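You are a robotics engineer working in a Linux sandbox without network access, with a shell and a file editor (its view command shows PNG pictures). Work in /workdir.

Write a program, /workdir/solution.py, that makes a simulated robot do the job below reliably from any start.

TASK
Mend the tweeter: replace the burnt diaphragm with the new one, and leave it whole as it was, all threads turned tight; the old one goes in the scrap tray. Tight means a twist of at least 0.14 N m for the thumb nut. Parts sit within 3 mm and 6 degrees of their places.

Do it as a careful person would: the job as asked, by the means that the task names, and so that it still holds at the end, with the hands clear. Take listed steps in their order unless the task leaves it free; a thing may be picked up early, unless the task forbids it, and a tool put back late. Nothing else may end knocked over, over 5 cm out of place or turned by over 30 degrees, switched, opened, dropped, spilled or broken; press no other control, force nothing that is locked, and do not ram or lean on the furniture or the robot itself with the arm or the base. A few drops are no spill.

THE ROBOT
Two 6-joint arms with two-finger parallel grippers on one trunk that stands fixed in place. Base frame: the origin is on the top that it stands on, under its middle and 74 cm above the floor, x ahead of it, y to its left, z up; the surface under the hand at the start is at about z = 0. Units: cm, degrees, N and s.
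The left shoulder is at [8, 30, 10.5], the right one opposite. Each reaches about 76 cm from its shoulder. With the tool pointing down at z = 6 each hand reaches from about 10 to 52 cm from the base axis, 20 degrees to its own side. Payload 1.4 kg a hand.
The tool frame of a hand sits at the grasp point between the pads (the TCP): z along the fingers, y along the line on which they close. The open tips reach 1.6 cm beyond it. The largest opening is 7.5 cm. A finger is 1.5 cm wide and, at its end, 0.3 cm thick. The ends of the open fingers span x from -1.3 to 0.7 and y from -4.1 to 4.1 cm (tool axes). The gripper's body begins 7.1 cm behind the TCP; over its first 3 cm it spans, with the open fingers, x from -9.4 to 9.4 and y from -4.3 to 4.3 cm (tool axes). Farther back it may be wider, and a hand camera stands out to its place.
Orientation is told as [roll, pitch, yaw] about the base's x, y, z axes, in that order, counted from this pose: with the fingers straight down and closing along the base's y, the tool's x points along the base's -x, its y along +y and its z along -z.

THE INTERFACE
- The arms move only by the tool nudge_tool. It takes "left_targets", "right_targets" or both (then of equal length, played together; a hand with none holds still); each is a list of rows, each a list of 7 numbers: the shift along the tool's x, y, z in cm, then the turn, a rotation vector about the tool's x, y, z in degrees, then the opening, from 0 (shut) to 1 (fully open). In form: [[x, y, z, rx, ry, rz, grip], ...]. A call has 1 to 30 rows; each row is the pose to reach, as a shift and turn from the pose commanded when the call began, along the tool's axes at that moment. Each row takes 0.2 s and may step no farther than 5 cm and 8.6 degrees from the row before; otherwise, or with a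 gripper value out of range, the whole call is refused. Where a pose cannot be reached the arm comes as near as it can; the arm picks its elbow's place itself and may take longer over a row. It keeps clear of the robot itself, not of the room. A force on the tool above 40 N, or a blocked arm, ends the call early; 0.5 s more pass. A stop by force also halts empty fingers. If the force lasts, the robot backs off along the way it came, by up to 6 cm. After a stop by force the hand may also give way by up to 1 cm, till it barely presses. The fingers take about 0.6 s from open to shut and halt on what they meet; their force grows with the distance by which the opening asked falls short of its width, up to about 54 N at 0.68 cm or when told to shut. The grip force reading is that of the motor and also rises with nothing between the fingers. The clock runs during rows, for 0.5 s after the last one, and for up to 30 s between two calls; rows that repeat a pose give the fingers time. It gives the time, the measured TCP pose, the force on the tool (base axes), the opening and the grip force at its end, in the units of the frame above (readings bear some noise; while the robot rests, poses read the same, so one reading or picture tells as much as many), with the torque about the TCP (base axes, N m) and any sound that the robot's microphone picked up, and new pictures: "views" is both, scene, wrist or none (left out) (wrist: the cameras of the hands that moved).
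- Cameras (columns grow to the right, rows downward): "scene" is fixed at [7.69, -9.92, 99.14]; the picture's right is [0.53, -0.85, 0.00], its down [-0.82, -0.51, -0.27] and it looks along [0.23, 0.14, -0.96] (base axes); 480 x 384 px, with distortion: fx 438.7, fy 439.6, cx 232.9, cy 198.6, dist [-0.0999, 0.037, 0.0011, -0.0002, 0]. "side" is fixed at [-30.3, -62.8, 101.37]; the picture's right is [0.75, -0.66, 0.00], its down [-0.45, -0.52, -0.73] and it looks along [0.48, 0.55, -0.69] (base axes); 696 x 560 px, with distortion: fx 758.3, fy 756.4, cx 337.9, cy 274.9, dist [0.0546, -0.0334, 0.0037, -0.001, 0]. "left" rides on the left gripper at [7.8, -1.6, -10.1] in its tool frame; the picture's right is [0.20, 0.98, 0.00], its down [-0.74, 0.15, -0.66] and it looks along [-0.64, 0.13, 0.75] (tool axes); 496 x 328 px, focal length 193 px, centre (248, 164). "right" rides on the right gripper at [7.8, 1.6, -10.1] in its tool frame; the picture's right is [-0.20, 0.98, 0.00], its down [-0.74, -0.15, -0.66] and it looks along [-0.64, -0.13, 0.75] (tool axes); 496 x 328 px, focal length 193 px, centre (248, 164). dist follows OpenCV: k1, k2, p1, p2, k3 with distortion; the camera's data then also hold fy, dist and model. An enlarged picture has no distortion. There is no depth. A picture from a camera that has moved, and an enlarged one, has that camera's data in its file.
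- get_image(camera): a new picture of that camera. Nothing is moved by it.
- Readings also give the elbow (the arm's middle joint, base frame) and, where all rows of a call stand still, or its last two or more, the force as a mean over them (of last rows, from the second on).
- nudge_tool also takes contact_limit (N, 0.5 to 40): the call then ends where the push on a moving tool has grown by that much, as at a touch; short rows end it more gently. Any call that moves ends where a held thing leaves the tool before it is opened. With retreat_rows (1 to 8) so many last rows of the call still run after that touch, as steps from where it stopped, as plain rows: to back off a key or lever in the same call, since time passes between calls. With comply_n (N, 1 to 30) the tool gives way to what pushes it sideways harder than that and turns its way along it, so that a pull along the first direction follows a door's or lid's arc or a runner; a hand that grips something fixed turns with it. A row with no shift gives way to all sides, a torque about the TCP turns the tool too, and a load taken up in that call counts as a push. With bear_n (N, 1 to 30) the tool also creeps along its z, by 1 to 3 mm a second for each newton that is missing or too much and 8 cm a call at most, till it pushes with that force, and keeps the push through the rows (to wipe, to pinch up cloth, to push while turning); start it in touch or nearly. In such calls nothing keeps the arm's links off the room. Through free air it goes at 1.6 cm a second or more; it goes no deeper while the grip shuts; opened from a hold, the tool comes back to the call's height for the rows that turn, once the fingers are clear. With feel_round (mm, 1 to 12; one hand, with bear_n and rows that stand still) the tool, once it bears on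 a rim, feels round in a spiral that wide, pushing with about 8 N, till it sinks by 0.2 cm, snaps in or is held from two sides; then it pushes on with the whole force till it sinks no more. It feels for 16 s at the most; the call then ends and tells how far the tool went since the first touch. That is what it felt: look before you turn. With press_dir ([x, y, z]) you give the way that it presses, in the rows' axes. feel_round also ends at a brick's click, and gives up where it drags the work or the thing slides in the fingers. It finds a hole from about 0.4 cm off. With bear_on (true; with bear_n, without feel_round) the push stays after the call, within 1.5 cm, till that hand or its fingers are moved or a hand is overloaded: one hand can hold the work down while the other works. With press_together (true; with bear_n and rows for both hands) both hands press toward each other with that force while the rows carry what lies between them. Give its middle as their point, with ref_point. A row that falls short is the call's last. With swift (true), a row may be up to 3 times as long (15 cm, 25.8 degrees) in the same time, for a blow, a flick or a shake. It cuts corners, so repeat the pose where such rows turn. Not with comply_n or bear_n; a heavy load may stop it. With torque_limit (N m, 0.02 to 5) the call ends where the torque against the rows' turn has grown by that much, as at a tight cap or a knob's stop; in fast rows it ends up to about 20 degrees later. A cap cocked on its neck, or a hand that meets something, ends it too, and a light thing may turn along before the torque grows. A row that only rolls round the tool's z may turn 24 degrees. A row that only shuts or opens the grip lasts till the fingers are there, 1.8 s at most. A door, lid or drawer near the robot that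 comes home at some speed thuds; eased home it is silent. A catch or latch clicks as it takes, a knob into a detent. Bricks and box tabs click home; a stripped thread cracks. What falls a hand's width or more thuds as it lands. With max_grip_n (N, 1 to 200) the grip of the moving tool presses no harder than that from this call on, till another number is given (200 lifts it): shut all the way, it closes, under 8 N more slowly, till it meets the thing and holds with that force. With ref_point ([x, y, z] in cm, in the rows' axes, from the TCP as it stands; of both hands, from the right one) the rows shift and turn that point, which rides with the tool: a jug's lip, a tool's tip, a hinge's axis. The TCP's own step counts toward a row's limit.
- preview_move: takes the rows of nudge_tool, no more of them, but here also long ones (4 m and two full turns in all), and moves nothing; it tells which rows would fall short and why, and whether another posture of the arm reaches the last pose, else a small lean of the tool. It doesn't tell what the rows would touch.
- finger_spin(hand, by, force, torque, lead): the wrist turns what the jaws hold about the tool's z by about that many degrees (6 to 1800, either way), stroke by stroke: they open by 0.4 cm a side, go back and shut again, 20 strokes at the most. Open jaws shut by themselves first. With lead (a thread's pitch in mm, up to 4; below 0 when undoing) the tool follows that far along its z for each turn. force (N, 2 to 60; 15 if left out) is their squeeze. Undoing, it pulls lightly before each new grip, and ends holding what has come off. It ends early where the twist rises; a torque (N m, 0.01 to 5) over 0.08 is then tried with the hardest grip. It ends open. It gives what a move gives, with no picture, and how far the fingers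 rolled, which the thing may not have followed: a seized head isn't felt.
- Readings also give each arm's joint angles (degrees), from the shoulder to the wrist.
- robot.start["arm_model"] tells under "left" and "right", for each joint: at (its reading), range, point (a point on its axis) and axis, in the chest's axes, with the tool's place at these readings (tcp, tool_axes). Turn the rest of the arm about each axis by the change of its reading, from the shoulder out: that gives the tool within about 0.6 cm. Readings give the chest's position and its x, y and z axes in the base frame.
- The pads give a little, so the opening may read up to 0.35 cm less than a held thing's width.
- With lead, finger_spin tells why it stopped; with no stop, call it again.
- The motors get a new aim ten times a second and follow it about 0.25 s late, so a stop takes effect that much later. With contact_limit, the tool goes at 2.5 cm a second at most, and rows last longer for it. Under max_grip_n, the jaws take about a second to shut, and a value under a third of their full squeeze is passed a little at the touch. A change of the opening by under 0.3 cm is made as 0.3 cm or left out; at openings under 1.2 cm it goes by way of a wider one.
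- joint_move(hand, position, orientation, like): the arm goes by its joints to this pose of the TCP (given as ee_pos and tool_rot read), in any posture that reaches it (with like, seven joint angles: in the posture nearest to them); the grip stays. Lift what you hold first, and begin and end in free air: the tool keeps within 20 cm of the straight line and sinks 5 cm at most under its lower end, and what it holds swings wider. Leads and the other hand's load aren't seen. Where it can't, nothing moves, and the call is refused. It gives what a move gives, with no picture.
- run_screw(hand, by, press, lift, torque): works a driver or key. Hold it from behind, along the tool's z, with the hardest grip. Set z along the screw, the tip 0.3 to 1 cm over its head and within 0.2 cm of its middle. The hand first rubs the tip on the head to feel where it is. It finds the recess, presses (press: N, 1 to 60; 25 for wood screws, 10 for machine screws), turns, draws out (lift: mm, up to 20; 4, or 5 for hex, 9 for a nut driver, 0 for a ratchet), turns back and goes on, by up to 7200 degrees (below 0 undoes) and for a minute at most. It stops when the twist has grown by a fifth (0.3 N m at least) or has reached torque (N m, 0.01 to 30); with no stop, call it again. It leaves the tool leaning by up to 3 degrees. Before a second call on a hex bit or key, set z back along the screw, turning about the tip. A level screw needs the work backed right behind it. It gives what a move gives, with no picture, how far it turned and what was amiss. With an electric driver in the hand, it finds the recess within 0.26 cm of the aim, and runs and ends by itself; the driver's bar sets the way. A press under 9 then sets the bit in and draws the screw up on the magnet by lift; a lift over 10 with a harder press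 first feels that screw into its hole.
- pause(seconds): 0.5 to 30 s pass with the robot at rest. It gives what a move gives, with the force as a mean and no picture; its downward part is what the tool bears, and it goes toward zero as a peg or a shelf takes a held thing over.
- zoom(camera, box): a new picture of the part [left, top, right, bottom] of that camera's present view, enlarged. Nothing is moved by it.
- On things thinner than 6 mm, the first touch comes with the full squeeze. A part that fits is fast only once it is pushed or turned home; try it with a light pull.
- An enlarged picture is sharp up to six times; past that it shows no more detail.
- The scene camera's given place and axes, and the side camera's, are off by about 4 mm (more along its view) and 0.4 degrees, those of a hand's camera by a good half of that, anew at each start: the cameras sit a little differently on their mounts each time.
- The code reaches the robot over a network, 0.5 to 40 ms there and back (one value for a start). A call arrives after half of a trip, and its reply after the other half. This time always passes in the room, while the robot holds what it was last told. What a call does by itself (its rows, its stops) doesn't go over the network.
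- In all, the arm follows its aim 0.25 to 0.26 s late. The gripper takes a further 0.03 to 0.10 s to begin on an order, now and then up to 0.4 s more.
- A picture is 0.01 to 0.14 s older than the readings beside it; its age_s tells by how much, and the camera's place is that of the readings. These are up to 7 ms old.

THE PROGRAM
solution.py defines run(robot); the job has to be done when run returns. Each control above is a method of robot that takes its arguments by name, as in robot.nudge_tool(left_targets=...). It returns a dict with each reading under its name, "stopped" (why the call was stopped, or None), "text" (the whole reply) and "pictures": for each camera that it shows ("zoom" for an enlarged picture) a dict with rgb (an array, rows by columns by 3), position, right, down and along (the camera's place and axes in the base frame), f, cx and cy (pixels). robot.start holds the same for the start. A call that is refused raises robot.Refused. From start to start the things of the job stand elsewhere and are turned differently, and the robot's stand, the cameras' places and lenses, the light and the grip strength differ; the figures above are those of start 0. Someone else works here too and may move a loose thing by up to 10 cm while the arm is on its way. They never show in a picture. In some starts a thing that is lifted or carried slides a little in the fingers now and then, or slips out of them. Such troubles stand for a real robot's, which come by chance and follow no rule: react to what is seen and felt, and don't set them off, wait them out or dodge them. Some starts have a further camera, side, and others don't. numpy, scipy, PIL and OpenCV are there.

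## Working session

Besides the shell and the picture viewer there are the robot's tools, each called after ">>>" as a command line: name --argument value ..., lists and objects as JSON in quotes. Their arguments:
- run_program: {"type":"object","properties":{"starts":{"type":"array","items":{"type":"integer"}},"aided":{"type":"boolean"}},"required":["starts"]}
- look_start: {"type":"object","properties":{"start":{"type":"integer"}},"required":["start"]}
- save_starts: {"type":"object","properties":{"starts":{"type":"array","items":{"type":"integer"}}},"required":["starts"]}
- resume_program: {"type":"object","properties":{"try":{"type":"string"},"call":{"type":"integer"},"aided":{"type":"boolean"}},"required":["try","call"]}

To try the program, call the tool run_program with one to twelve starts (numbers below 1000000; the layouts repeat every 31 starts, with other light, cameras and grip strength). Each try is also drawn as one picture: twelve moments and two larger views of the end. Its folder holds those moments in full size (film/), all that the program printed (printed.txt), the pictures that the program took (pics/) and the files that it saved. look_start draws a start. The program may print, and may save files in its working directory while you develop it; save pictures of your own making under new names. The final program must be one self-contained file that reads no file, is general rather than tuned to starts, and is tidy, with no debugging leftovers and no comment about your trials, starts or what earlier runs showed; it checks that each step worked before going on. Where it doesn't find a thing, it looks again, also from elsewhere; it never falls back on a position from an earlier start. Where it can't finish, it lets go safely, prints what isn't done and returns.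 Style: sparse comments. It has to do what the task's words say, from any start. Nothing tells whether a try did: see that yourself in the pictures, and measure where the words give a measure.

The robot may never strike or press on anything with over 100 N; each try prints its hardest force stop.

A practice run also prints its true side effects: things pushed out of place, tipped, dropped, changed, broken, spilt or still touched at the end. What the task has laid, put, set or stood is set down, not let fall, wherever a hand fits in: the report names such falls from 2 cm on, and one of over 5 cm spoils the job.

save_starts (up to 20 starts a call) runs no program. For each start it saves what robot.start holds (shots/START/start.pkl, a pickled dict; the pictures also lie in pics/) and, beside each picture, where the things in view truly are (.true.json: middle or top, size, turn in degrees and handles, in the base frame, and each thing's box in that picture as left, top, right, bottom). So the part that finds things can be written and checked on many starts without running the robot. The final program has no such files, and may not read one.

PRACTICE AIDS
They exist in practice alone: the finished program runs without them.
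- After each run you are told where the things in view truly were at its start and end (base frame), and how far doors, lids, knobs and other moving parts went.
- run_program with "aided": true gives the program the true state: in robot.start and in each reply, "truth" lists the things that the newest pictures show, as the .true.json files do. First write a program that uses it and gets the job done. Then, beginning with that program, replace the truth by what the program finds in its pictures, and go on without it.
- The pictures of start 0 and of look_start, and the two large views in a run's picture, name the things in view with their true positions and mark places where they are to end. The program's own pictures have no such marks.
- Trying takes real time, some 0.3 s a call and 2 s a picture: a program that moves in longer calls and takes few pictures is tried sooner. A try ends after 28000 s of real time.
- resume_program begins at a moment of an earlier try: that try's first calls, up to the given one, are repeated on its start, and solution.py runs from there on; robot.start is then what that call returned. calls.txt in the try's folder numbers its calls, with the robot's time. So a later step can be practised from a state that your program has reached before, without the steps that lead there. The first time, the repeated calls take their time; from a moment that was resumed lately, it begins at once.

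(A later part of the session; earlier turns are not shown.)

```bash
cd /workdir; cat > t.py <<'E'
import io,time,sys
src=open('solution.py').read()
exec(compile(src,'s','exec'))
job,_,_=Unpick(open('runs/031_start153/cp_s_441.pkl','rb')).load()
part=job.new; arm=job.arms[0]; P=part.pose
G=part.grasp(P,arm.bearing(P[:3,3])+67.5,-30)
part.held=inv(G)@P; part.pose=None
for c in [(36.2,-7.5),(31.2,-7.5),(31.2,2.5),(36.2,2.5),(31.2,12.5),(36.2,12.5)]:
 job.tweeter=upright([*c,0],heading_of(job.tweeter))
 empty,laden=job.room(5.7),job.room(5.7,part)
 for arm in job.arms:
  out=[]
  for lean in (85,75,65):
    track=part.rolling(lean); place=np.r_[c,PLATE_Z-BOARD_Z]; ok=[]
    for roll in range(-120,121,10):
      path=[upright(place,arm.bearing(place)+roll)@G for G in track]
      if laden(raised(path[0],.6),0)>0.3 and all(empty(G)>0.4 and arm.slack(G)>3 for G in path[::-2]): ok.append(roll)
    out.append((lean,ok))
  print(c,arm.side,out)
print(len(track),track[0][:3,3],track[-1][:3,3],[round(empty(upright(place,0)@G),1) for G in track])
E
python t.py
```

```text
(36.2, -7.5) left [(85, []), (75, [-10]), (65, [])]
(36.2, -7.5) right [(85, []), (75, []), (65, [])]
(31.2, -7.5) left [(85, []), (75, []), (65, [])]
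(31.2, -7.5) right [(85, []), (75, []), (65, [])]
(31.2, 2.5) left [(85, []), (75, [-10]), (65, [])]
(31.2, 2.5) right [(85, []), (75, [10]), (65, [])]
(36.2, 2.5) left [(85, []), (75, [-20]), (65, [])]
(36.2, 2.5) right [(85, []), (75, []), (65, [])]
(31.2, 12.5) left [(85, []), (75, []), (65, [])]
(31.2, 12.5) right [(85, []), (75, [0]), (65, [])]
(36.2, 12.5) left [(85, []), (75, [-30]), (65, [-30])]
(36.2, 12.5) right [(85, []), (75, []), (65, [])]
12 [2.2  0.01 4.47] [-0.13  0.01  3.69] [1.1, 1.1, 1.0, 0.9, 0.8, 0.7, 0.6, 0.4, 0.3, 0.2, 0.1, -0.0]
```

```bash
cd /workdir; cat > t.py <<'E'
from ed import *
sub('g_hands', "arm.fingers(0, max_grip_n=3)", "arm.fingers(0, max_grip_n=6)")
sub('g_hands', "arm.follow([raised(path[0], 0.2), *path, path[-1]], contact_limit=15)", "arm.follow([raised(path[0], 0.3), *path], contact_limit=15)")
sub('e_parts', "track[:-5]", "track[:-7]")
sub('h_job', '''        elif part not in self.nuts and upturned(part.pose):
            return self.overturn(self.take(part))
''', '''        elif part is self.cover and upturned(part.pose):
            return self.overturn(self.take(part))
        elif part is self.new and upturned(part.pose):
            part.lose(part.pose)
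            raise Trouble('the new diaphragm lies upside down')
''')
E
python t.py; ls runs/027_start160/cp* runs/027_start169/cp* runs/027_start178/cp* | tr '\n' ' ' | sed 's/runs.027_start//g; s/cp_s_//g; s/.pkl//g'; echo STEPS=5 > exp/n.py; ./blob.sh runs/027_start160/cp_s_324.pkl; ./mk.sh exp/blob.py exp/short.py exp/n.py
```

```text
160/138 160/198 160/219 160/237 160/246 160/25 160/270 160/308 160/31 160/324 160/333 160/344 160/348 160/359 160/363 160/376 160/380 160/391 160/395 160/406 160/410 160/421 160/425 160/436 160/440 160/451 160/455 160/466 160/470 160/483 160/487 160/80 169/126 169/179 169/200 169/225 169/243 169/25 169/252 169/287 169/304 169/31 169/314 169/325 169/329 169/341 169/345 169/359 169/363 169/376 169/380 169/391 169/395 169/406 169/410 169/421 169/425 169/436 169/440 169/451 169/455 169/466 169/470 169/78 178/133 178/192 178/213 178/222 178/240 178/250 178/27 178/271 178/283 178/285 178/287 178/289 178/291 178/293 178/295 178/297 178/299 178/33 178/79 
```

>>> resume_program --try "027_start160" --call 324

```text
start 160: the program ran to its end; ended at 686 s after 117 calls; force stops 0; side effects: none; picture: runs/032_start160/film.png
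truly, at the start (base frame, cm): new diaphragm middle [25.9, 20.0, 2.1], turned -116.0 degrees; back cover middle [32.0, 2.5, 8.5], turned -90.0 degrees; thumb nut middle [28.9, -1.5, 9.6], turned -90.0 degrees; thumb nut middle [35.8, 2.5, 9.6], turned -90.0 degrees; thumb nut middle [28.9, 6.5, 9.6], turned -90.0 degrees; scrap tray top [35.2, -19.0, 1.5], turned -93.0 degrees; scrap tray middle [35.2, -19.0, 2.4], turned -93.0 degrees; tweeter magnet middle [31.2, 2.5, 5.6], turned -90.0 degrees; brown job board middle [30.7, 2.5, 1.0], turned -90.0 degrees; tweeter leaflet middle [56.0, 2.5, 13.3], turned -90.0 degrees
truly, at the end (base frame, cm): new diaphragm middle [31.1, 2.4, 7.1], turned -91.0 degrees; back cover middle [30.8, 1.8, 8.5], turned 150.0 degrees; thumb nut middle [21.7, -1.7, 1.8], turned -107.0 degrees; thumb nut middle [35.8, 2.5, 10.1], turned -46.0 degrees; thumb nut middle [22.9, 10.7, 1.8], turned 107.0 degrees; burnt diaphragm middle [35.8, -19.2, 2.5], turned -2.0 degrees; scrap tray top [35.2, -19.1, 1.5], turned -93.0 degrees; valve carton middle [16.2, -90.8, 1.2], turned -10.0 degrees; scrap tray middle [35.2, -19.1, 2.4], turned -93.0 degrees
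Not done: the thumb nut 1 is not tight; the thumb nut 2 is not tight; the thumb nut 3 is not tight
```

```bash
cd /workdir; ./sh.sh 032_160 "R " | grep -E "R (plan|roll|find|flipped|TROUBLE|sits)|contact_limit.: 15"; echo STEPS=4 > exp/n.py; ./blob.sh runs/027_start169/cp_s_304.pkl; ./mk.sh exp/blob.py exp/short.py exp/n.py
```

```text
[333 573s] R find back cover 1.00 [37. 14.26 4.54] 0.42 s093_find
[334 573s] R flipped 179.68
[335 578s] R plan back cover left -30 75.00
[350 597s] R roll back cover [ 6.69 11.93 0. ] 120.00 89.64 10 [41.32 12.02 10.39] [35.82 14.81 8.25]
[359 614s] . l {'contact_limit': 15} p [36.63 15.72 7.4 ] [ 8.5 -51.8 -37.1] F [3.3, -1.5, -0.4] gap 1.74 8.40 
[367 620s] R find back cover 0.99 [40.6 13.8 3.09] 0.39 s106_find
[369 624s] R plan back cover left 10 7.50
[407 652s] R sits back cover [0.02 0. 0.04] 0.00
[408 653s] R plan thumb nut 1 left 15 -37.50
[439 679s] R sits thumb nut 1 [-0.07 0.02 0.59] 0.00
```

>>> resume_program --try "027_start169" --call 304

```text
start 169: the program ran to its end; ended at 633 s after 89 calls; force stops 0; side effects: none; picture: runs/033_start169/film.png
truly, at the start (base frame, cm): new diaphragm middle [29.6, 20.5, 2.1], turned -175.0 degrees; back cover middle [32.0, 2.5, 8.5], turned -90.0 degrees; thumb nut middle [28.9, -1.5, 9.6], turned -90.0 degrees; thumb nut middle [35.8, 2.5, 9.6], turned -90.0 degrees; thumb nut middle [28.9, 6.5, 9.6], turned -90.0 degrees; scrap tray top [35.2, -19.0, 1.5], turned -93.0 degrees; scrap tray middle [35.2, -19.0, 2.4], turned -93.0 degrees; tweeter magnet middle [31.2, 2.5, 5.6], turned -90.0 degrees; brown job board middle [30.7, 2.5, 1.0], turned -90.0 degrees; tweeter leaflet middle [57.5, 3.6, 13.3], turned -91.0 degrees
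truly, at the end (base frame, cm): new diaphragm middle [31.3, 2.4, 7.1], turned -155.0 degrees; back cover middle [30.8, 3.2, 8.5], turned 30.0 degrees; thumb nut middle [22.2, -3.3, 1.8], turned -113.0 degrees; thumb nut middle [41.1, 7.5, 1.8], turned -146.0 degrees; thumb nut middle [32.1, 13.4, 2.0], turned -77.0 degrees; burnt diaphragm middle [35.5, -18.9, 2.5], turned -77.0 degrees; scrap tray top [35.2, -19.0, 1.5], turned -93.0 degrees; valve carton middle [16.2, -90.8, 1.2], turned -10.0 degrees; scrap tray middle [35.2, -19.0, 2.4], turned -93.0 degrees
Not done: the thumb nut 1 is not tight; the thumb nut 2 is not tight; the thumb nut 3 is not tight
```

```bash
cd /workdir; ./sh.sh 033_169 "R " | grep -E "R (plan|roll|find|flipped|TROUBLE|sits)|contact_limit.: 15"; ./sh.sh 027_178 "R " 140 | grep -E "R (plan|roll|find|flipped|TROUBLE|sits|tray)|DROP|drop" | sed -n 1,30p;  echo STEPS=4 > exp/n.py; ./blob.sh runs/027_start178/cp_s_240.pkl; ./mk.sh exp/blob.py exp/short.py exp/n.py
```

```text
[314 544s] R find back cover 0.92 [13.3 9.2 3.76] 1.11 s093_find
[315 544s] R flipped 178.59
[316 548s] R plan back cover left -30 60.00
[329 568s] R roll back cover [-7.8 10.31 0. ] 140.00 109.13 14 [29.81 13.94 10.73] [21. 11.65 8.49]
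[341 586s] . l {'contact_limit': 15} p [20.9 9.16 9.3 ] [ -9.1 -26.9 17.9] F [-0.5, -0.3, 1.5] gap 1.85 2.20 
[349 592s] R find back cover 0.98 [25.12 10.31 3.29] 0.74 s106_find
[351 596s] R plan back cover left 10 -7.50
[391 626s] R sits back cover [ 0.04 0. -0.03] 0.00
[26 36s] R tray 0.91 [ 40.25 -15.25 1.1 ] 86.00 s014_tray
[31 43s] R find new diaphragm 1.00 [24.54 6.44 2.65] 0.92 s017_find
[192 382s] R plan back cover left 10 0.00
[206 396s] R DROP back cover 7 15 [-7.17 8.32 12.14]
[210 403s] R TROUBLE the back cover slipped out of the fingers
[220 416s] R find back cover 1.00 [28.13 15.09 3.09] 0.32 s050_find
[222 420s] R plan burnt diaphragm left 30 -22.50
[233 434s] R DROP burnt diaphragm 12 18 [ 4.79 -19.89 10.79]
[237 444s] R TROUBLE the burnt diaphragm slipped out of the fingers
[248 463s] R find burnt diaphragm 0.90 [ 37.5 -13.04 2.86] 1.53 s062_find
[250 464s] R plan burnt diaphragm right 10 52.50
[263 489s] R tray 0.99 [ 38.75 -21.25 1.1 ] 130.00 s068_tray
[265 491s] R tray 0.98 [ 37.25 -27.75 1.1 ] 130.80 s069_tray
[267 494s] R tray 0.97 [ 35.05 -33.45 1.1 ] 128.40 s070_tray
[269 496s] R tray 0.97 [ 33.05 -39.45 1.1 ] 126.00 s071_tray
[269 496s] R TROUBLE the scrap tray is not seen clearly
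[281 510s] R TROUBLE no bare place is seen for the burnt diaphragm
[283 512s] R TROUBLE there is no room to put the burnt diaphragm down
[285 514s] R TROUBLE there is no room to put the burnt diaphragm down
[287 516s] R TROUBLE there is no room to put the burnt diaphragm down
[289 518s] R TROUBLE there is no room to put the burnt diaphragm down
[291 520s] R TROUBLE there is no room to put the burnt diaphragm down
[293 521s] R TROUBLE there is no room to put the burnt diaphragm down
[295 523s] R TROUBLE there is no room to put the burnt diaphragm down
[297 525s] R TROUBLE there is no room to put the burnt diaphragm down
[299 527s] R TROUBLE there is no room to put the burnt diaphragm down
[301 530s] R TROUBLE there is no room to put the burnt diaphragm down
[303 534s] R TROUBLE the burnt diaphragm slipped out of the fingers
```

>>> resume_program --try "027_start178" --call 240

```text
start 178: the program ran to its end; ended at 544 s after 57 calls; force stops 0; side effects: none; picture: runs/034_start178/film.png
truly, at the start (base frame, cm): new diaphragm middle [24.9, 7.3, 2.1], turned -138.0 degrees; back cover middle [37.0, 7.5, 8.5], turned -90.0 degrees; thumb nut middle [33.9, 3.5, 9.6], turned -90.0 degrees; thumb nut middle [40.8, 7.5, 9.6], turned -90.0 degrees; thumb nut middle [33.9, 11.5, 9.6], turned -90.0 degrees; scrap tray top [40.2, -14.0, 1.5], turned -93.0 degrees; scrap tray middle [40.2, -14.0, 2.4], turned -93.0 degrees; tweeter magnet middle [36.2, 7.5, 5.6], turned -90.0 degrees; brown job board middle [35.7, 7.5, 1.0], turned -90.0 degrees; tweeter leaflet middle [61.9, 7.5, 13.3], turned -91.0 degrees
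truly, at the end (base frame, cm): new diaphragm middle [24.9, 7.3, 2.1], turned -138.0 degrees; back cover middle [29.2, 16.3, 2.9], turned -86.0 degrees; thumb nut middle [27.7, 1.0, 1.8], turned -112.0 degrees; thumb nut middle [45.1, 14.7, 1.8], turned -143.0 degrees; thumb nut middle [37.5, 18.5, 1.8], turned -178.0 degrees; burnt diaphragm middle [46.2, 2.9, 2.5], turned -82.0 degrees; scrap tray top [47.1, -0.8, 1.5], turned -112.0 degrees; valve carton middle [21.2, -85.8, 1.2], turned -10.0 degrees; brown mailer left inner wall middle [9.7, -95.7, 0.2], turned to -0.0 degrees (shut 90.0, open 0.0)
truly, parts that move: brown mailer left inner wall turns from 90 (shut) to 0 (open) degrees: -0 at the start, -0 to -0 on the way, -0 at the end
the scrap tray is not seen clearly
no bare place is seen for the burnt diaphragm
there is no room to put the burnt diaphragm down
there is no room to put the burnt diaphragm down
Not done: the burnt diaphragm is not in the scrap tray; the new diaphragm is not in place; the back cover is not in place; the thumb nut 1 is not tight; the thumb nut 2 is not tight; the thumb nut 3 is not tight
```

```bash
cd /workdir; ./sh.sh 034_178 "R " 170 | grep -v "travel\|R bare" | sed -n 1,36p; ls runs/034_start178/*.jpg | xargs -n1 basename | tr '\n' ' '
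```

```text
[250 465s] R find burnt diaphragm 0.89 [ 37.51 -13.07 2.89] 1.36 s062_find
[251 465s] R exam burnt diaphragm 0.90 [-0.21 -0.01 0.14 -1.08 -3.17 0.06] s063_ex
[252 465s] R tray 0.76 [ 39.75 -15.25 1.1 ] 84.40 s064_tray
[253 467s] R plan burnt diaphragm right 15 45.00
[254 473s] . r p [37.65 -9.72 11.15] [ -0.4 -14.7 32.4] F [0.1, -0.4, -0.1] gap 6.90 0.20 
[255 475s] . r p [ 38.08 -11.01 9.16] [ -3.4 -17.8 76.3] F [2.2, 2.9, 0.2] gap 6.90 0.10 
[256 475s] R exam burnt diaphragm 1.00 [ 0.27 -0.03 -0.11 0.08 0.75 0. ] s065_ex
[257 477s] . r {'contact_limit': 18} p [ 38.45 -11.11 6.24] [ -4. -18.1 76.7] F [0.5, -1.0, -0.3] gap 6.90 0.00 
[258 477s] R exam burnt diaphragm 1.00 [-0.05 0. -0.09 0.57 0.41 0. ] s066_ex
[259 478s] . r {'contact_limit': 18} p [ 38.14 -11.2 4.49] [ -3.4 -18. 76.6] F [0.7, 1.2, 1.6] gap 6.90 0.40 
[260 479s] . r {'contact_limit': 18} p [ 38.26 -11.14 4.4 ] [ -3.1 -17.8 76.4] F [-2.5, -1.1, -0.2] gap 6.90 0.60 
[261 480s] . r {'contact_limit': 18} p [ 38.36 -11. 4.45] [ -3.4 -17.8 76.7] F [-2.3, -1.1, 0.7] gap 6.92 0.30 
[262 480s] R exam burnt diaphragm 1.00 [ 0.16 0.08 0.01 0.23 0.4 -0. ] s067_ex
[262 480s] R took burnt diaphragm [-0.25 -0.01 -0.05 -0.17 0.44 0.19]
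[263 486s] . r {'max_grip_n': 20} p [ 38.79 -10.78 4.49] [ -4.5 -18.3 77.1] F [-2.7, -1.3, -0.1] gap 5.85 16.80 
[264 487s] . r p [ 38.85 -10.79 5.85] [ -4.4 -18.2 77.1] F [0.5, -0.3, -2.5] gap 5.85 16.20 
[265 487s] R inhand burnt diaphragm 0.93 [ 0.31 0.17 0.16 -1.07 -0.5 -0.08] s068_held
[266 490s] . r p [ 40.29 -13.08 10.59] [ -0.1 -20.8 25.9] F [-1.2, -0.8, -2.1] gap 5.85 16.40 
[267 490s] R tray 0.99 [ 38.85 -22.35 1.1 ] 124.40 s069_tray
[268 492s] . r p [ 39.91 -20.36 10.35] [ -0.4 -20.9 15.1] F [2.2, 1.1, -0.8] gap 5.85 16.50 
[269 492s] R tray 0.98 [ 36.65 -28.85 1.1 ] 114.00 s070_tray
[270 494s] . r p [ 37.94 -27.18 10.37] [ -0.5 -20.8 4.5] F [2.1, 0.2, -1.4] gap 5.85 16.20 
[271 494s] R tray 0.98 [ 33.65 -35.05 1.1 ] 102.00 s071_tray
[272 496s] . r p [ 35.04 -33.88 10.33] [ -0.2 -20.9 -7.9] F [2.2, 0.0, 0.5] gap 5.85 16.10 
[273 496s] R tray 0.95 [ 30.35 -41.75 1.1 ] 78.80 s072_tray
[273 496s] R TROUBLE the scrap tray is not seen clearly
[274 498s] . r p [ 35.13 -33.86 11.93] [ -0.1 -21. -8.1] F [-3.0, 0.7, -3.5] gap 5.85 15.70 
[275 499s] R spot burnt diaphragm [ -4.82 -27.87 1.7 ] 0.00 6.85 0
[276 502s] . r p [ 31.88 -19.73 8.51] [ -0.1 -20.5 20.4] F [-1.0, -1.3, -1.4] gap 5.85 16.60 
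[277 502s] R spot burnt diaphragm [ -7.32 -20.37 1.7 ] 0.00 6.85 0
[278 504s] . r p [ 28.83 -11.94 8.44] [ -0.6 -21.1 37.9] F [-0.5, -1.1, -1.2] gap 5.85 16.20 
[279 504s] R spot burnt diaphragm [-11.07 -12.87 1.7 ] 0.00 6.85 0
[280 506s] . r p [24.66 -4.31 8.47] [ -0.2 -20.9 53.6] F [-0.6, -0.7, -1.3] gap 5.85 16.20 
[281 506s] R spot burnt diaphragm [ 3.93 -11.62 1.7 ] 0.00 6.06 4
[282 510s] . r p [40.18 -2.99 8.6 ] [ -3.8 -19.2 84.5] F [-3.1, -0.8, -2.6] gap 5.85 16.10 
[283 510s] R spot burnt diaphragm [ -3.57 -19.12 1.7 ] 0.00 6.85 0
s058_survey.jpg s059_survey.jpg s060_survey.jpg s061_survey.jpg s062_find.jpg s063_ex.jpg s064_tray.jpg s065_ex.jpg s066_ex.jpg s067_ex.jpg s068_held.jpg s069_tray.jpg s070_tray.jpg s071_tray.jpg s072_tray.jpg s073_bare.jpg s074_bare.jpg s075_bare.jpg s076_bare.jpg s077_bare.jpg s078_bare.jpg 
```

```bash
cd /workdir; python pk.py 3 400 034_178:58,62,64,65,67,68
```

```text
(no output)
```

View /workdir/v/a.jpg

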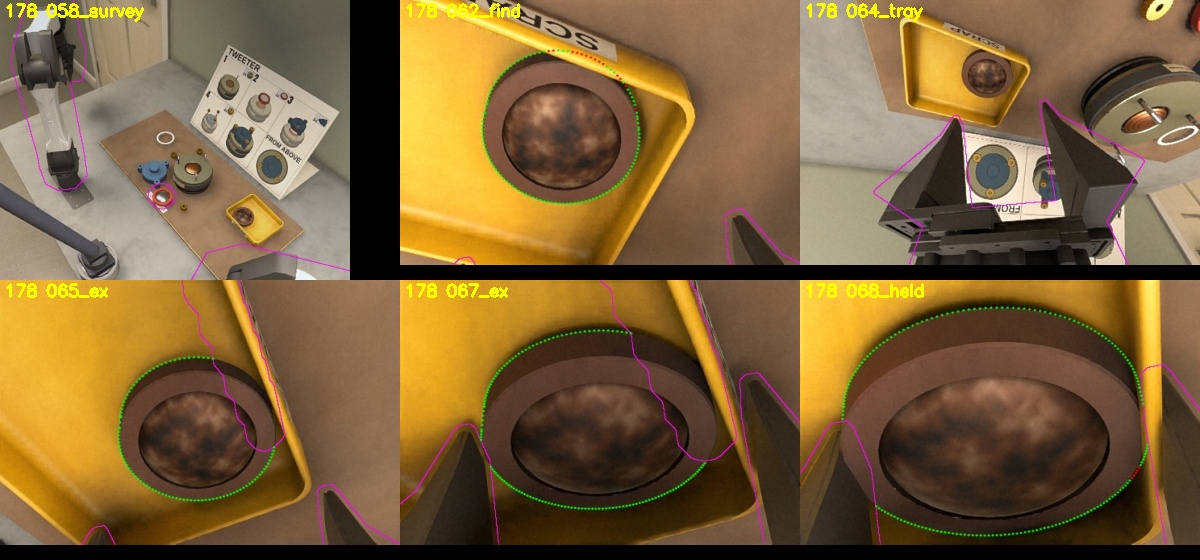

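```bash
cd /workdir; cat src/b_vis.py
```

```text
# ---------------------------------------------------------------- shapes
# A shape is a list of upright cylinders: x, y, radius, bottom, top, material.

BLUE, BRASS, RED, PLATE, IRON, STEEL, COPPER, SOOT = range(8)
BOARD_Z, PLATE_Z, BOSS_Z, STUD_Z = 1.1, 6.7, 8.9, 10.0
STUDS = np.array([[4.6 * np.cos(a), 4.6 * np.sin(a), 0] for a in np.radians([0, 120, 240])])


def drum(radius, bottom, top, material, bevel=0.0, at=(0, 0, 0)):
    x, y, z = at
    rows = [[x, y, radius, z + bottom + bevel, z + top - bevel, material]]
    if bevel:
        rows.append([x, y, radius - bevel, z + bottom, z + top, material])
    return rows


def lifted(shape, at):
    x, y, z = at
    return (np.array(shape) + [x, y, 0, z, z, 0]).tolist()


def shape_points(shape, n=16):
    a = np.linspace(0, 2 * np.pi, n, endpoint=False)
    return np.array([(x + r * np.cos(k), y + r * np.sin(k), z)
                     for x, y, r, bottom, top, *_ in shape for z in (bottom, top) for k in a])


NUT = drum(0.98, 0.45, 1.4, BRASS, 0.05) + drum(0.65, 0, 0.5, BRASS) + drum(0.3, -0.0005, 1.4005, SOOT)
COVER = (drum(3.825, -0.1, 2.25, BLUE, 0.1) + drum(1.5, 2.2, 3.6, BLUE, 0.1) + drum(3.15, -0.101, 0, SOOT)
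         + [row for stud in STUDS for row in drum(0.925, -0.05, 2.2, BLUE, 0.05, stud)])
MAGNET = drum(5.565, PLATE_Z - 0.02, PLATE_Z, PLATE) + drum(5.62, 5.9, 6.6, IRON) + drum(5.88, 3.95, 6.0, IRON, 0.1)
POSTS = [row for stud in STUDS for row in drum(0.22, PLATE_Z, STUD_Z, STEEL, 0, stud)]
SEAT = drum(2.35, PLATE_Z, PLATE_Z + 0.003, SOOT)
DIAPHRAGM = drum(2.87, 0, 0.89, RED) + drum(2.27, -0.6, 0.1, COPPER) + drum(1.0, 0.5, 1.3, RED)
TRAY = np.array([12.5, 10.5])
TRAY_FLOOR, TRAY_RIM = 0.4, 2.6
TRAY_BOX = np.array([(x * TRAY[0], y * TRAY[1], z) for x in (-0.5, 0.5) for y in (-0.5, 0.5) for z in (0, TRAY_RIM)])
TRAY_WALLS = [[x, y, 0.45, 0, TRAY_RIM, BRASS] for x in np.linspace(-5.9, 5.9, 13) for y in np.linspace(-4.9, 4.9, 11)
              if abs(x) > 5.8 or abs(y) > 4.8]
FINGER_EDGES = [((0.57, 0.67, -0.6), (0.57, 0.33, 1.3), 14), ((0.55, 0.25, 1.6), (0.46, 0.02, 1.6), 4),
                ((0.46, 0, 1.5), (-0.51, 0, 1.5), 8), ((-0.51, 0, 1.5), (-2.03, 0, -0.2), 8)]
FINGER_SLICES = [(1.6, -0.5, 0.57, 0.3), (-0.7, -2.5, 0.6, 0.7), (-5.6, -7.0, 1.3, 2.8)]
PALM = [(x, y, z) for x in (-9.6, -2) for y in (-5.2, 5.2) for z in (-5.6, -9)]
TIP = 1.6


# ---------------------------------------------------------------- vision

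CELL = 0.25
GRID = np.dstack(np.mgrid[6:62:CELL, -54:54:CELL])


def tint(image, material):
    """How much each colour looks like that material's."""
    def excess(a, b):
        return (image[..., a] - image[..., b]) / (image[..., a] + image[..., b] + 20)

    if material == RED:
        return excess(0, 1) - excess(1, 2)
    return excess(2, 0) if material == BLUE else excess(1, 2)


def around(point, radius, height=1.0):
    a = np.linspace(0, 2 * np.pi, 8, endpoint=False)
    return np.asarray(point) + [(radius * np.cos(k), radius * np.sin(k), z) for k in a for z in (-height, height)]


def sample(image, uv, mode=cv2.INTER_LINEAR):
    uv = uv.astype(np.float32)
    return cv2.remap(image, uv[..., 0], uv[..., 1], mode, borderMode=cv2.BORDER_REPLICATE)


def cast(shape, origin, rays):
    """Depth and material (-1 for none) of what each ray meets first."""
    ox, oy = origin[0] - shape[:, 0], origin[1] - shape[:, 1]
    a = (rays[:, :2] ** 2).sum(1, keepdims=True) + 1e-12
    b = rays[:, :1] * ox + rays[:, 1:2] * oy
    disc = b * b - a * (ox * ox + oy * oy - shape[:, 2] ** 2)
    root = np.sqrt(np.maximum(disc, 0))
    dz = np.where(np.abs(rays[:, 2:]) < 1e-9, 1e-9, rays[:, 2:])
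    low, high = (shape[:, 3] - origin[2]) / dz, (shape[:, 4] - origin[2]) / dz
    enter = np.maximum((-b - root) / a, np.minimum(low, high))
    leave = np.minimum((-b + root) / a, np.maximum(low, high))
    depth = np.where((disc > 0) & (enter < leave) & (enter > 0), enter, np.inf)
    first, depth = depth.argmin(1), depth.min(1)
    return depth, np.where(np.isfinite(depth), shape[first, 5], -1).astype(int)


class View:
    """One picture. Poses of shapes are given in the camera's frame."""

    def __init__(self, picture):
        self.rgb = picture['rgb']
        self.size = np.array(self.rgb.shape[1::-1])
        self.f = np.array([picture['f'], picture.get('fy', picture['f'])])
        self.centre = np.array([picture['cx'], picture['cy']]) - 0.5
        self.dist = picture.get('dist')
        axes = np.array([picture['right'], picture['down'], picture['along']], float).T
        u, _, vt = np.linalg.svd(axes)
        self.pose = pose(picture['position'], u @ vt)
        self.image = cv2.GaussianBlur(self.rgb.astype(np.float32), (0, 0), 0.9)
        self.hidden = np.zeros(self.rgb.shape[:2], np.uint8)

    def pixels(self, points):
        xy = points[..., :2] / np.maximum(points[..., 2:], 0.5)
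        if self.dist is not None:
            k1, k2, p1, p2, k3 = self.dist
            x, y = xy[..., 0], xy[..., 1]
            r2 = np.minimum(x * x + y * y, 2.0)
            gain = 1 + r2 * (k1 + r2 * (k2 + r2 * k3))
            xy = np.stack([x * gain + 2 * p1 * x * y + p2 * (r2 + 2 * x * x),
                           y * gain + 2 * p2 * x * y + p1 * (r2 + 2 * y * y)], -1)
        return xy * self.f + self.centre

    def rays(self, uv):
        return np.c_[(uv - self.centre) / self.f, np.ones(len(uv))]

    def shows(self, uv, border=3):
        inside = ((uv >= border) & (uv < self.size - 1 - border)).all(-1)
        col, row = np.moveaxis(np.clip(uv, 0, self.size - 1).astype(int), -1, 0)
        return inside & (self.hidden[row, col] == 0)

    def silhouette(self, points):
        hull = cv2.convexHull(np.int32(np.clip(self.pixels(points), -20000, 20000)))
        return cv2.fillConvexPoly(np.zeros_like(self.hidden), hull, 1)

    def hide(self, points, grow=0.0):
        self.hidden |= self.silhouette((points[:, None] + grow * np.r_[np.eye(3), -np.eye(3)]).reshape(-1, 3))

    def hide_shape(self, shape, T, grow=0.2):
        """Mark a shape that stands at T in the base's frame as hiding what lies behind it."""
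        for row in shape:
            self.hide(apply(inv(self.pose) @ T, shape_points([row], 24)), grow)

    def outline(self, shape, T, spacing=5):
        """Points of the shape where the material changes as seen from here."""
        eye = inv(T)[:3, 3]
        points, tangents, materials = [], [], []
        for x, y, r, bottom, top, material in shape:
            far = length(eye - [x, y, top])
            density = self.f[0] / far / spacing
            a = np.linspace(0, 2 * np.pi, int(np.clip(2 * np.pi * r * density, 8, 200)), endpoint=False)
            for z in (bottom, top):
                points.append(np.c_[x + r * np.cos(a), y + r * np.sin(a), 0 * a + z])
                tangents.append(np.c_[-np.sin(a), np.cos(a), 0 * a])
            aside = np.hypot(eye[0] - x, eye[1] - y)
            n = int((top - bottom) * density * aside / far) if aside > 1.05 * r else 0
            for sign in (-1, 1) if n else ():
                a = np.arctan2(eye[1] - y, eye[0] - x) + sign * np.arccos(r / aside)
                z = bottom + (np.arange(n) + 0.5) / n * (top - bottom)
                points.append(np.c_[0 * z + x + r * np.cos(a), 0 * z + y + r * np.sin(a), z])
                tangents.append(np.tile([0, 0, 1.0], (n, 1)))
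            materials += [int(material)] * (sum(map(len, points)) - len(materials))
        P, along, own = np.vstack(points), np.vstack(tangents), np.array(materials)
        X = apply(T, P)
        keep = self.shows(self.pixels(X)) & (X[:, 2] > 1)
        P, along, own, X = P[keep], along[keep], own[keep], X[keep]
        uv = self.pixels(X)
        along = self.pixels(apply(T, P + 0.001 * along)) - uv
        N = along[:, ::-1] * [1, -1] / (np.linalg.norm(along, axis=1, keepdims=True) + 1e-12)
        (da, ma), (db, mb), (_, ma2), (_, mb2) = [
            cast(shape, eye, self.rays(uv + d * N) @ T[:3, :3]) for d in (0.1, -0.1, 2.5, -2.5)]
        flip = (ma == own) & (mb != own)
        N[flip] *= -1
        inner, outer = np.where(flip, ma, mb), np.where(flip, mb, ma)
        near, behind = np.where(flip, da, db), np.where(flip, db, da)
        keep = ((inner == own) & (outer != own) & (ma == ma2) & (mb == mb2)
                & (np.abs(near - X[:, 2]) < 0.8) & (behind > X[:, 2] - 0.05))
        return P[keep], uv[keep], N[keep], own[keep], outer[keep]

    def edges(self, uv, N, own, outer, reach):
        """Offset along each normal to the likeliest edge, and whether there is one."""
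        steps = np.arange(-reach - 3, reach + 4.0)
        line = uv[:, None] + steps[:, None] * N[:, None]
        across = (N[:, ::-1] * [1, -1])[:, None]
        profile = sum(sample(self.image, line + k * across) for k in (-1.5, 0, 1.5)) / 3
        a, b = (profile[:, :-6] + profile[:, 1:-5]) / 2, (profile[:, 5:-1] + profile[:, 6:]) / 2
        ratio = np.log((a + 20) / (b + 20))
        score = 0.15 * np.linalg.norm(ratio, axis=2) + 0.6 * ratio.std(2)
        for material in (RED, BRASS, BLUE):
            drop = tint(a, material) - tint(b, material)
            if material == RED:
                drop = np.where((own == RED)[:, None], np.maximum(2 * drop, -0.12 * ratio.mean(2)), drop)
            score = np.where(((outer == material) & (own != SOOT))[:, None], -drop, score)
            score = np.where((own == material)[:, None], drop, score)
        score = (np.minimum(score, 0.25) + 0.05 * score) * self.shows(line[:, 3:-3], 2)
        rows = np.arange(len(uv))
        best = (score * (1 - 0.3 * (steps[3:-3] / reach) ** 2)).argmax(1)
        change = a[rows, best] - b[rows, best]
        slope = np.maximum(((profile[:, :-1] - profile[:, 1:]) * change[:, None]).sum(2), 0)
        window = best[:, None] + np.arange(6)
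        weight = slope[rows[:, None], window] ** 2 + 1e-9
        return (weight * (steps[window] + 0.5)).sum(1) / weight.sum(1), score[rows, best] > 0.05

    def fit(self, shape, T, spread, reaches, pivot=(0, 0, 0), prior=None):
        """Pose at which the shape's outline lies on the picture's edges, and the share that does.

        spread: how far it may be from the prior, along and about the shape's axes.
        """
        shape = np.array(shape) - [pivot[0], pivot[1], 0, pivot[2], pivot[2], 0]
        prior = (T if prior is None else prior) @ pose(pivot)
        T = T @ pose(pivot)
        stiffness = 3 / np.asarray(spread, float) ** 2
        share = 0.0
        for reach in reaches:
            P, uv, N, own, outer = self.outline(shape, T)
            if len(P) < 12:
                return T @ inv(pose(pivot)), 0.0
            offset, found = self.edges(uv, N, own, outer, reach)
            coloured = (own <= RED) | ((outer >= 0) & (outer <= RED))
            trust = found * np.where(coloured, 1, 0.2 if reach > 5 else 0.6)
            goal = uv + offset[:, None] * N
            for k in range(4):
                X = apply(T, P)
                miss = ((goal - self.pixels(X)) * N).sum(1)
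                g = (np.c_[N, -(N * X[:, :2]).sum(1) / X[:, 2]] * self.f[0] / X[:, 2:]) @ T[:3, :3]
                J = np.c_[g, np.radians(np.cross(P, g))]
                weight = trust / (max(0.7, reach / 3 * 0.8 ** k) ** 2 + miss ** 2)
                back = between(np.eye(4), inv(T) @ prior)
                step = np.linalg.solve(J.T @ (weight[:, None] * J) + np.diag(stiffness),
                                       J.T @ (weight * miss) + stiffness * back)
                T = T @ pose(step[:3], turn(step[3:]))
            share = (found & (np.abs(miss) < 0.6 * reach)).mean()
            self.last=dict(uv=self.pixels(apply(T,P)),good=found & (np.abs(miss) < .6*reach),miss=miss,found=found,own=own,P=P)  #DEV
        return T @ inv(pose(pivot)), share

    def colour_map(self, material):
        level, gain = {BLUE: (-0.025, 12), BRASS: (0.3, 10), RED: (0.06, 15)}[material]
        values = tint(self.image, material)
        if material == RED:
            level = min(level, np.percentile(cv2.blur(values, (7, 7)) - self.hidden, 98.5) - 0.04)
        return np.clip((values - level) * gain, -1, 1) * (self.hidden == 0)

    def slide(self, shape, T, material, reach, pivot=(0, 0, 0), cell=4):
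        """The pose shifted across the view to where the shape covers most of its colour."""
        depth = apply(T, pivot)[2]
        n = int(min(reach * self.f[0] / depth, 300) / cell)
        cols, rows = self.size // cell
        y, x = np.mgrid[-n:rows + n, -n:cols + n]
        rays = self.rays(np.c_[x.ravel(), y.ravel()] * cell + (cell - 1) / 2) @ T[:3, :3]
        stencil = cast(np.array(shape), inv(T)[:3, 3], rays)[1].reshape(x.shape) == material
        colour = cv2.resize(np.float32(self.colour_map(material)), (cols, rows), interpolation=cv2.INTER_AREA)
        score = cv2.matchTemplate(np.float32(stencil), colour, cv2.TM_CCORR)
        row, col = np.unravel_index(score.argmax(), score.shape)
        return moved(T, np.array([n - col, n - row, 0]) * cell * depth / self.f[0])

    def match(self, shape, guesses, material, reach, spread, pivot, slack=0.5):
        """The best fit, in the base's frame, from poses that are known to within reach at their height."""
        results, eye, camera = [], self.pose[:3, 3], inv(self.pose)
        for guess in guesses:
            middle = apply(guess, pivot)
            T = self.slide(shape, camera @ guess, material, reach, pivot) if reach else camera @ guess
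            ray = apply(self.pose @ T, pivot) - eye
            T = camera @ moved(guess, eye + ray * (middle[2] - eye[2]) / min(ray[2], -1) - middle)
            scale = self.f[0] / length(ray)
            reaches = np.geomspace(np.clip(slack * scale, 6, 30), np.clip(0.045 * scale, 3, 6), 7).round().astype(int)
            results.append(self.fit(shape, T, spread, reaches, pivot))
        T, share = max(results, key=lambda result: result[1])
        self.fit(shape, T, [.001] * 6, reaches[-1:], pivot)  #DEV
        shown = self.shows(self.pixels(apply(T, shape_points(shape)))).mean()
        return self.pose @ T, share * min(1, shown / 0.7)

    def search(self, shape, guesses, material, pivot):
        """Like match, for a thing in any attitude: the best fit is varied for as long as that helps."""
        best = None, -1
        for _ in range(5):
            T, share = self.match(shape, guesses, material, 2.5, [1, 1, 1, 12, 12, 12], pivot)
            if share < best[1] + 0.01:
                break
            best = T, share
            if not 0.35 < share < 0.9:
                break
            guesses = [moved(T @ pose(pivot), [0, 0, z, *tilt]) @ inv(pose(pivot))
                       for z in (-1.2, 0, 1.2) for tilt in 22 * np.r_[np.eye(3), -np.eye(3)]]
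        return best

    def shows_inside(self, shape, T, material):
        """Whether the edges of the shape's other materials are where this pose puts them."""
        _, uv, N, own, outer = self.outline(np.array(shape), inv(self.pose) @ T)
        inner = own != material
        return inner.sum() > 20 and self.edges(uv, N, own, outer, 4)[1][inner].mean() > 0.64

    def from_above(self, z):
        """The picture laid on the bench's grid at this height, and the cells that it shows."""
        X = apply(inv(self.pose), np.dstack([GRID, np.full(GRID.shape[:2], z)]))
        uv = self.pixels(X)
        return sample(self.image, uv), self.shows(uv) & (X[..., 2] > 2)

    def patches(self, material, z, radii, least):
        """Contrast and place of each ring-shaped patch that stands out in this colour from what is around it."""
        inner, outer, around_it = radii
        image, shown = self.from_above(z)
        shown = np.float32(shown)
        values = np.clip(tint(image, material), {BLUE: -0.3, BRASS: 0.1, RED: -0.03}[material], 0.45) * shown
        steps = np.arange(-int(around_it / CELL) - 5, int(around_it / CELL) + 6) * CELL
        r = np.hypot(*np.meshgrid(steps, steps))
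        means, enough = [], True
        for area in np.float32([(r >= inner) & (r <= outer), (r > around_it) & (r < around_it + 1.2)]):
            count = cv2.filter2D(shown, -1, area, borderType=cv2.BORDER_CONSTANT)
            means.append(cv2.filter2D(values, -1, area, borderType=cv2.BORDER_CONSTANT) / np.maximum(count, 1))
            enough = enough & (count > 0.4 * area.sum())
        score, found = (means[0] - means[1]) * enough, []
        while score.max() > least and len(found) < 10:
            cell = np.unravel_index(score.argmax(), score.shape)
            found.append((score[cell], np.r_[GRID[cell], z]))
            score[np.linalg.norm(GRID - GRID[cell], axis=2) < around_it + 1.2] = 0
        return found

    def fill(self, corners, T, material):
        """The pose, moved on the bench till the box covers most of this colour; how much, and the share that has it."""
        colour, camera = self.colour_map(material), inv(self.pose)

        def inside(T):
            return colour[self.silhouette(apply(camera @ T, corners)) > self.hidden]

        for size in (2, 1, 0.5, 0.2):
            steps = size * np.array([(x, y, 0, 0, 0, 8 * yaw) for x, y, yaw in product((0, -1, 1), repeat=3)])
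            for _ in range(8):
                gains = [inside(moved(T, step)).sum() - 8 * np.count_nonzero(step) for step in steps]
                if not np.argmax(gains):
                    break
                T = moved(T, steps[np.argmax(gains)])
        whole = cv2.contourArea(cv2.convexHull(np.float32(self.pixels(apply(camera @ T, corners)))))
        return T, inside(T).sum() / whole, (inside(T) > 0).sum() / max(len(inside(T)), 0.3 * whole)

    def like(self, sample_cells):
        """The cells of the board's level that have the colour of these, and those that are shown."""
        image, shown = self.from_above(BOARD_Z)
        if (shown & sample_cells).sum() < 100:
            return shown & False, shown & False
        colour = np.dstack([tint(image, BLUE), tint(image, RED)])
        alike = np.abs(colour - np.median(colour[shown & sample_cells], 0)) < [0.09, 0.06]
        return shown & alike.all(2), shown
```

```bash
cd /workdir; grep -h -i "side effects\|fall\|fell" runs/02[2-7]*/*.txt 2>/dev/null | grep -v "^\[" | sort | uniq -c | head; cat > t.py <<'E'
from ed import *
sub('f_bench', '''    def in_tray(self, part):
        if part.pose is None or self.tray is None:
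            return False
        x, y, z = apply(inv(self.tray) @ part.pose, part.pivot)
        return bool((np.abs([x, y]) < TRAY / 2 - 1.5).all() and z < TRAY_RIM)''', '''    def in_tray(self, part, margin=1.5):
        if part.pose is None or self.tray is None:
            return False
        x, y, z = apply(inv(self.tray) @ part.pose, part.pivot)
        return bool((np.abs([x, y]) < TRAY / 2 - margin).all() and z < TRAY_RIM)''')
sub('f_bench', '''        view = eye.look()
        T, _, share = max(''', '''        view = eye.look()
        if self.old.pose is not None:
            view.hide_shape(self.old.shape, self.old.pose)
        T, _, share = max(''')
sub('h_job', '''        if self.in_tray(old) and (old.misses > 1 or not self.plan(old, self.tray @ rest)):''',
'''        if self.in_tray(old) and not (old.misses < 2 and self.in_tray(old, 4) and self.plan(old, self.tray @ rest)):''')
E
python t.py; echo STEPS=2 > exp/n.py; ./mk.sh exp/blob.py exp/short.py exp/n.py
```

```text
(no output)
```

>>> resume_program --try "027_start178" --call 240

```text
start 178: the program ran to its end; ended at 473 s after 15 calls; force stops 0; side effects: horn burnt was dropped, not set down; picture: runs/035_start178/film.png
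truly, at the start (base frame, cm): new diaphragm middle [24.9, 7.3, 2.1], turned -138.0 degrees; back cover middle [37.0, 7.5, 8.5], turned -90.0 degrees; thumb nut middle [33.9, 3.5, 9.6], turned -90.0 degrees; thumb nut middle [40.8, 7.5, 9.6], turned -90.0 degrees; thumb nut middle [33.9, 11.5, 9.6], turned -90.0 degrees; scrap tray top [40.2, -14.0, 1.5], turned -93.0 degrees; scrap tray middle [40.2, -14.0, 2.4], turned -93.0 degrees; tweeter magnet middle [36.2, 7.5, 5.6], turned -90.0 degrees; brown job board middle [35.7, 7.5, 1.0], turned -90.0 degrees; tweeter leaflet middle [61.9, 7.5, 13.3], turned -91.0 degrees
truly, at the end (base frame, cm): new diaphragm middle [24.9, 7.3, 2.1], turned -138.0 degrees; back cover middle [29.2, 16.3, 2.9], turned -86.0 degrees; thumb nut middle [27.7, 1.0, 1.8], turned -112.0 degrees; thumb nut middle [45.1, 14.7, 1.8], turned -143.0 degrees; thumb nut middle [37.5, 18.5, 1.8], turned -178.0 degrees; burnt diaphragm middle [38.5, -11.7, 2.5], turned -73.0 degrees; scrap tray top [40.2, -14.0, 1.5], turned -93.0 degrees; brown mailer left inner wall middle [9.7, -95.7, 0.2], turned to -0.0 degrees (shut 90.0, open 0.0)
truly, parts that move: brown mailer left inner wall turns from 90 (shut) to 0 (open) degrees: -0 at the start, -0 to -0 on the way, -0 at the end
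Not done: the new diaphragm is not in place; the back cover is not in place; the thumb nut 1 is not tight; the thumb nut 2 is not tight; the thumb nut 3 is not tight
```

```bash
cd /workdir; cat > t.py <<'E'
from ed import *
sub('h_job', '''        if self.in_tray(old) and not (old.misses < 2 and self.in_tray(old, 4) and self.plan(old, self.tray @ rest)):
            self.scrapped = True
            return
''', '''        if self.in_tray(old) and old.misses > 3:
            self.scrapped = True
            return
        if self.in_tray(old) and not (self.in_tray(old, 4) and self.plan(old)):
            return self.draw_in(old)
''')
sub('g_hands', '''    def take(self, part, goal=None):''', '''    def draw_in(self, part):
        """Drag a part from the tray's wall to its middle, with the shut fingers on top of it."""
        top = np.r_[apply(part.pose, part.pivot)[:2], apply(part.pose, part.points)[:, 2].max()]
        arm, way = self.nearest(top)[0], (self.tray[:3, 3] - top) * [1, 1, 0]
        G = pose(top, downward(arm.bearing(top), 20)) @ pose((0, 0, -TIP))
        part.misses += 1
        self.wake(arm)
        arm.fingers(0, max_grip_n=10)
        self.hover(arm, G)
        arm.settle(raised(G, 0.4), 0.2, 1.5)
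        arm.press(2, 8)
        arm.shift(way, 0.5, contact_limit=10)
        arm.rise(2.5, 1.3)
        arm.fingers(part.spread)
        part.lose(moved(part.pose, way))

    def take(self, part, goal=None):''')
E
python t.py; echo STEPS=5 > exp/n.py; ./mk.sh exp/blob.py exp/short.py exp/n.py
```

```text
(no output)
```

>>> resume_program --try "027_start178" --call 240

```text
start 178: the program ran to its end; ended at 525 s after 53 calls; force stops 0; side effects: none; picture: runs/036_start178/film.png
truly, at the start (base frame, cm): new diaphragm middle [24.9, 7.3, 2.1], turned -138.0 degrees; back cover middle [37.0, 7.5, 8.5], turned -90.0 degrees; thumb nut middle [33.9, 3.5, 9.6], turned -90.0 degrees; thumb nut middle [40.8, 7.5, 9.6], turned -90.0 degrees; thumb nut middle [33.9, 11.5, 9.6], turned -90.0 degrees; scrap tray top [40.2, -14.0, 1.5], turned -93.0 degrees; scrap tray middle [40.2, -14.0, 2.4], turned -93.0 degrees; tweeter magnet middle [36.2, 7.5, 5.6], turned -90.0 degrees; brown job board middle [35.7, 7.5, 1.0], turned -90.0 degrees; tweeter leaflet middle [61.9, 7.5, 13.3], turned -91.0 degrees
truly, at the end (base frame, cm): new diaphragm middle [24.9, 7.3, 2.1], turned -138.0 degrees; back cover middle [29.2, 16.3, 2.9], turned -86.0 degrees; thumb nut middle [27.7, 1.0, 1.8], turned -112.0 degrees; thumb nut middle [45.1, 14.7, 1.8], turned -143.0 degrees; thumb nut middle [37.5, 18.5, 1.8], turned -178.0 degrees; burnt diaphragm middle [41.1, -14.0, 2.5], turned -90.0 degrees; scrap tray top [40.2, -14.0, 1.5], turned -93.0 degrees; valve carton middle [21.2, -85.8, 1.2], turned -10.0 degrees; brown mailer left inner wall middle [9.7, -95.7, 0.2], turned to -0.0 degrees (shut 90.0, open 0.0)
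truly, parts that move: brown mailer left inner wall turns from 90 (shut) to 0 (open) degrees: -0 at the start, -0 to -0 on the way, -0 at the end
Not done: the burnt diaphragm is not in the scrap tray; the new diaphragm is not in place; the back cover is not in place; the thumb nut 1 is not tight; the thumb nut 2 is not tight; the thumb nut 3 is not tight
```

```bash
cd /workdir; ./sh.sh 036_178 "R " 150 | grep -v "travel\|R bare\|R exam" | sed -n 1,50p
```

```text
[250 465s] R find burnt diaphragm 0.89 [ 37.5 -13.06 2.89] 1.45 s062_find
[252 465s] R tray 0.91 [ 39.75 -15.25 1.1 ] 87.60 s064_tray
[254 472s] . r {'max_grip_n': 10} p [37.59 -9.71 11.1 ] [ -0.6 -14.7 32.4] F [0.0, 0.2, -0.6] gap 0.00 0.00 
[255 473s] . r p [ 37.7 -10.97 10.34] [ -0.3 -24.5 30.8] F [0.7, 1.1, 0.5] gap 0.00 0.00 
[256 476s] . r {'contact_limit': 18} p [ 37.71 -11. 6.42] [ -0.3 -24.6 30.7] F [1.2, -0.5, -0.4] gap 0.00 0.00 
[257 478s] . r {'bear_n': 2} p [ 37.73 -10.94 5.84] [ -0.3 -24.6 30.8] F [2.2, 0.9, 6.1] gap 0.00 0.00 
[258 480s] . r {'contact_limit': 10} p [ 40.18 -12.84 5.85] [ 0.4 -25.1 30.5] F [-2.6, -0.2, 1.6] gap 0.00 0.10 
[259 481s] . r p [ 40.13 -13.01 8.16] [ 0.1 -24.6 30.6] F [-0.5, 0.2, -1.1] gap 0.00 0.00 
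[260 482s] . r p [ 40.16 -13.08 8.18] [ 0. -24.8 30.5] F [0.8, 1.1, 0.4] gap 6.85 0.10 
[262 486s] . r p [ 39.51 -12.18 11.38] [ 3.9 -13.1 -29.8] F [-2.4, -1.4, -0.5] gap 6.85 0.10 
[263 486s] R find burnt diaphragm 1.00 [ 39.52 -14.61 2.91] 1.23 s065_find
[265 486s] R tray 0.94 [ 39.25 -15.45 1.1 ] 87.60 s067_tray
[266 488s] R plan burnt diaphragm right 15 15.00
[267 493s] . r p [ 39.52 -12.16 11.39] [ 3.9 -13.1 -29.8] F [-1.0, -0.9, -1.2] gap 6.85 0.00 
[268 496s] . r p [ 40.24 -12.59 9.1 ] [ -1.6 -18.9 41.6] F [1.3, 0.9, 1.3] gap 6.85 0.10 
[270 498s] . r {'contact_limit': 18} p [ 40.36 -12.62 6.07] [ -1.6 -19.5 42.6] F [1.7, 0.4, 0.4] gap 6.85 0.10 
[272 499s] . r {'contact_limit': 18} p [ 40.48 -12.59 4.82] [ -1.6 -19.4 42.6] F [1.3, 0.2, 2.2] gap 6.85 0.00 
[273 500s] . r {'contact_limit': 18} p [ 40.48 -12.66 4.59] [ -1.6 -19.4 42.2] F [0.5, -0.1, 1.2] gap 6.85 0.10 
[274 500s] R took burnt diaphragm [ 0.01 0.1 0.04 0.07 0.03 -0.03]
[275 502s] . r {'max_grip_n': 20} p [ 40.49 -12.7 4.54] [ -1.4 -19.4 42. ] F [-1.2, -0.1, 0.9] gap 5.66 16.30 
[276 503s] . r p [ 40.47 -12.66 5.9 ] [ -1.4 -19.3 42. ] F [0.6, 0.7, -1.5] gap 5.66 16.30 
[277 503s] R inhand burnt diaphragm 1.00 [-0.01 0.07 -0.02 -0.19 0.52 -0. ] s071_held
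[278 505s] . r p [ 39.97 -13.33 10.61] [ -0.3 -20.4 25.8] F [0.4, 1.1, -1.3] gap 5.66 16.40 
[279 505s] R tray 0.95 [ 39.75 -15.65 1.1 ] 86.00 s072_tray
[280 505s] R inhand burnt diaphragm 0.99 [ 0. -0. -0. -0.16 0.17 0. ] s073_held
[281 508s] . r {'contact_limit': 18} p [ 40.44 -13.64 5.56] [ -0.3 -20.3 25. ] F [0.0, -0.2, 0.8] gap 5.66 15.90 
[282 509s] . r {'contact_limit': 18} p [ 40.56 -13.49 5.47] [ -0.3 -20.3 25.1] F [-3.3, -1.7, -1.7] gap 5.66 16.70 
[283 511s] . r {'bear_n': 3} p [ 40.75 -13.44 4.56] [ -0.3 -20.4 25.1] F [3.1, 0.3, 4.5] gap 5.66 16.20 
[283 511s] R down burnt diaphragm [ 0.17 0.03 -0.04 -0.07 -0.1 -0.14]
[284 513s] . r {'bear_n': 4} p [ 40.75 -13.41 4.54] [ -0.3 -20.5 25.1] F [1.5, 0.0, 2.7] gap 5.66 16.00 
[284 513s] R down burnt diaphragm [ 0.17 0.06 -0.06 -0.03 -0.19 -0.14]
[285 514s] . r p [ 40.68 -13.43 4.46] [ -0.3 -20.5 25.1] F [0.2, 0.3, 1.0] gap 6.85 0.00 
[286 515s] . r p [ 40.8 -13.37 6.76] [ -0.3 -20.4 25.1] F [0.6, -0.6, -3.1] gap 6.85 0.20 
[288 519s] . r p [ 39.46 -12.7 11.49] [ 3.7 -12.9 -30.1] F [1.3, 0.8, 0.9] gap 6.85 0.20 
[289 519s] R find burnt diaphragm 1.00 [ 39.87 -15.44 2.91] 1.25 s074_find
[291 519s] R tray 0.94 [ 39.25 -15.45 1.1 ] 87.60 s076_tray
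[293 525s] . r p [ 23.59 -58.24 15.58] [ -0.4 -19.5 -57.9] F [-0.9, 0.2, -0.8] gap 6.85 0.10 
```

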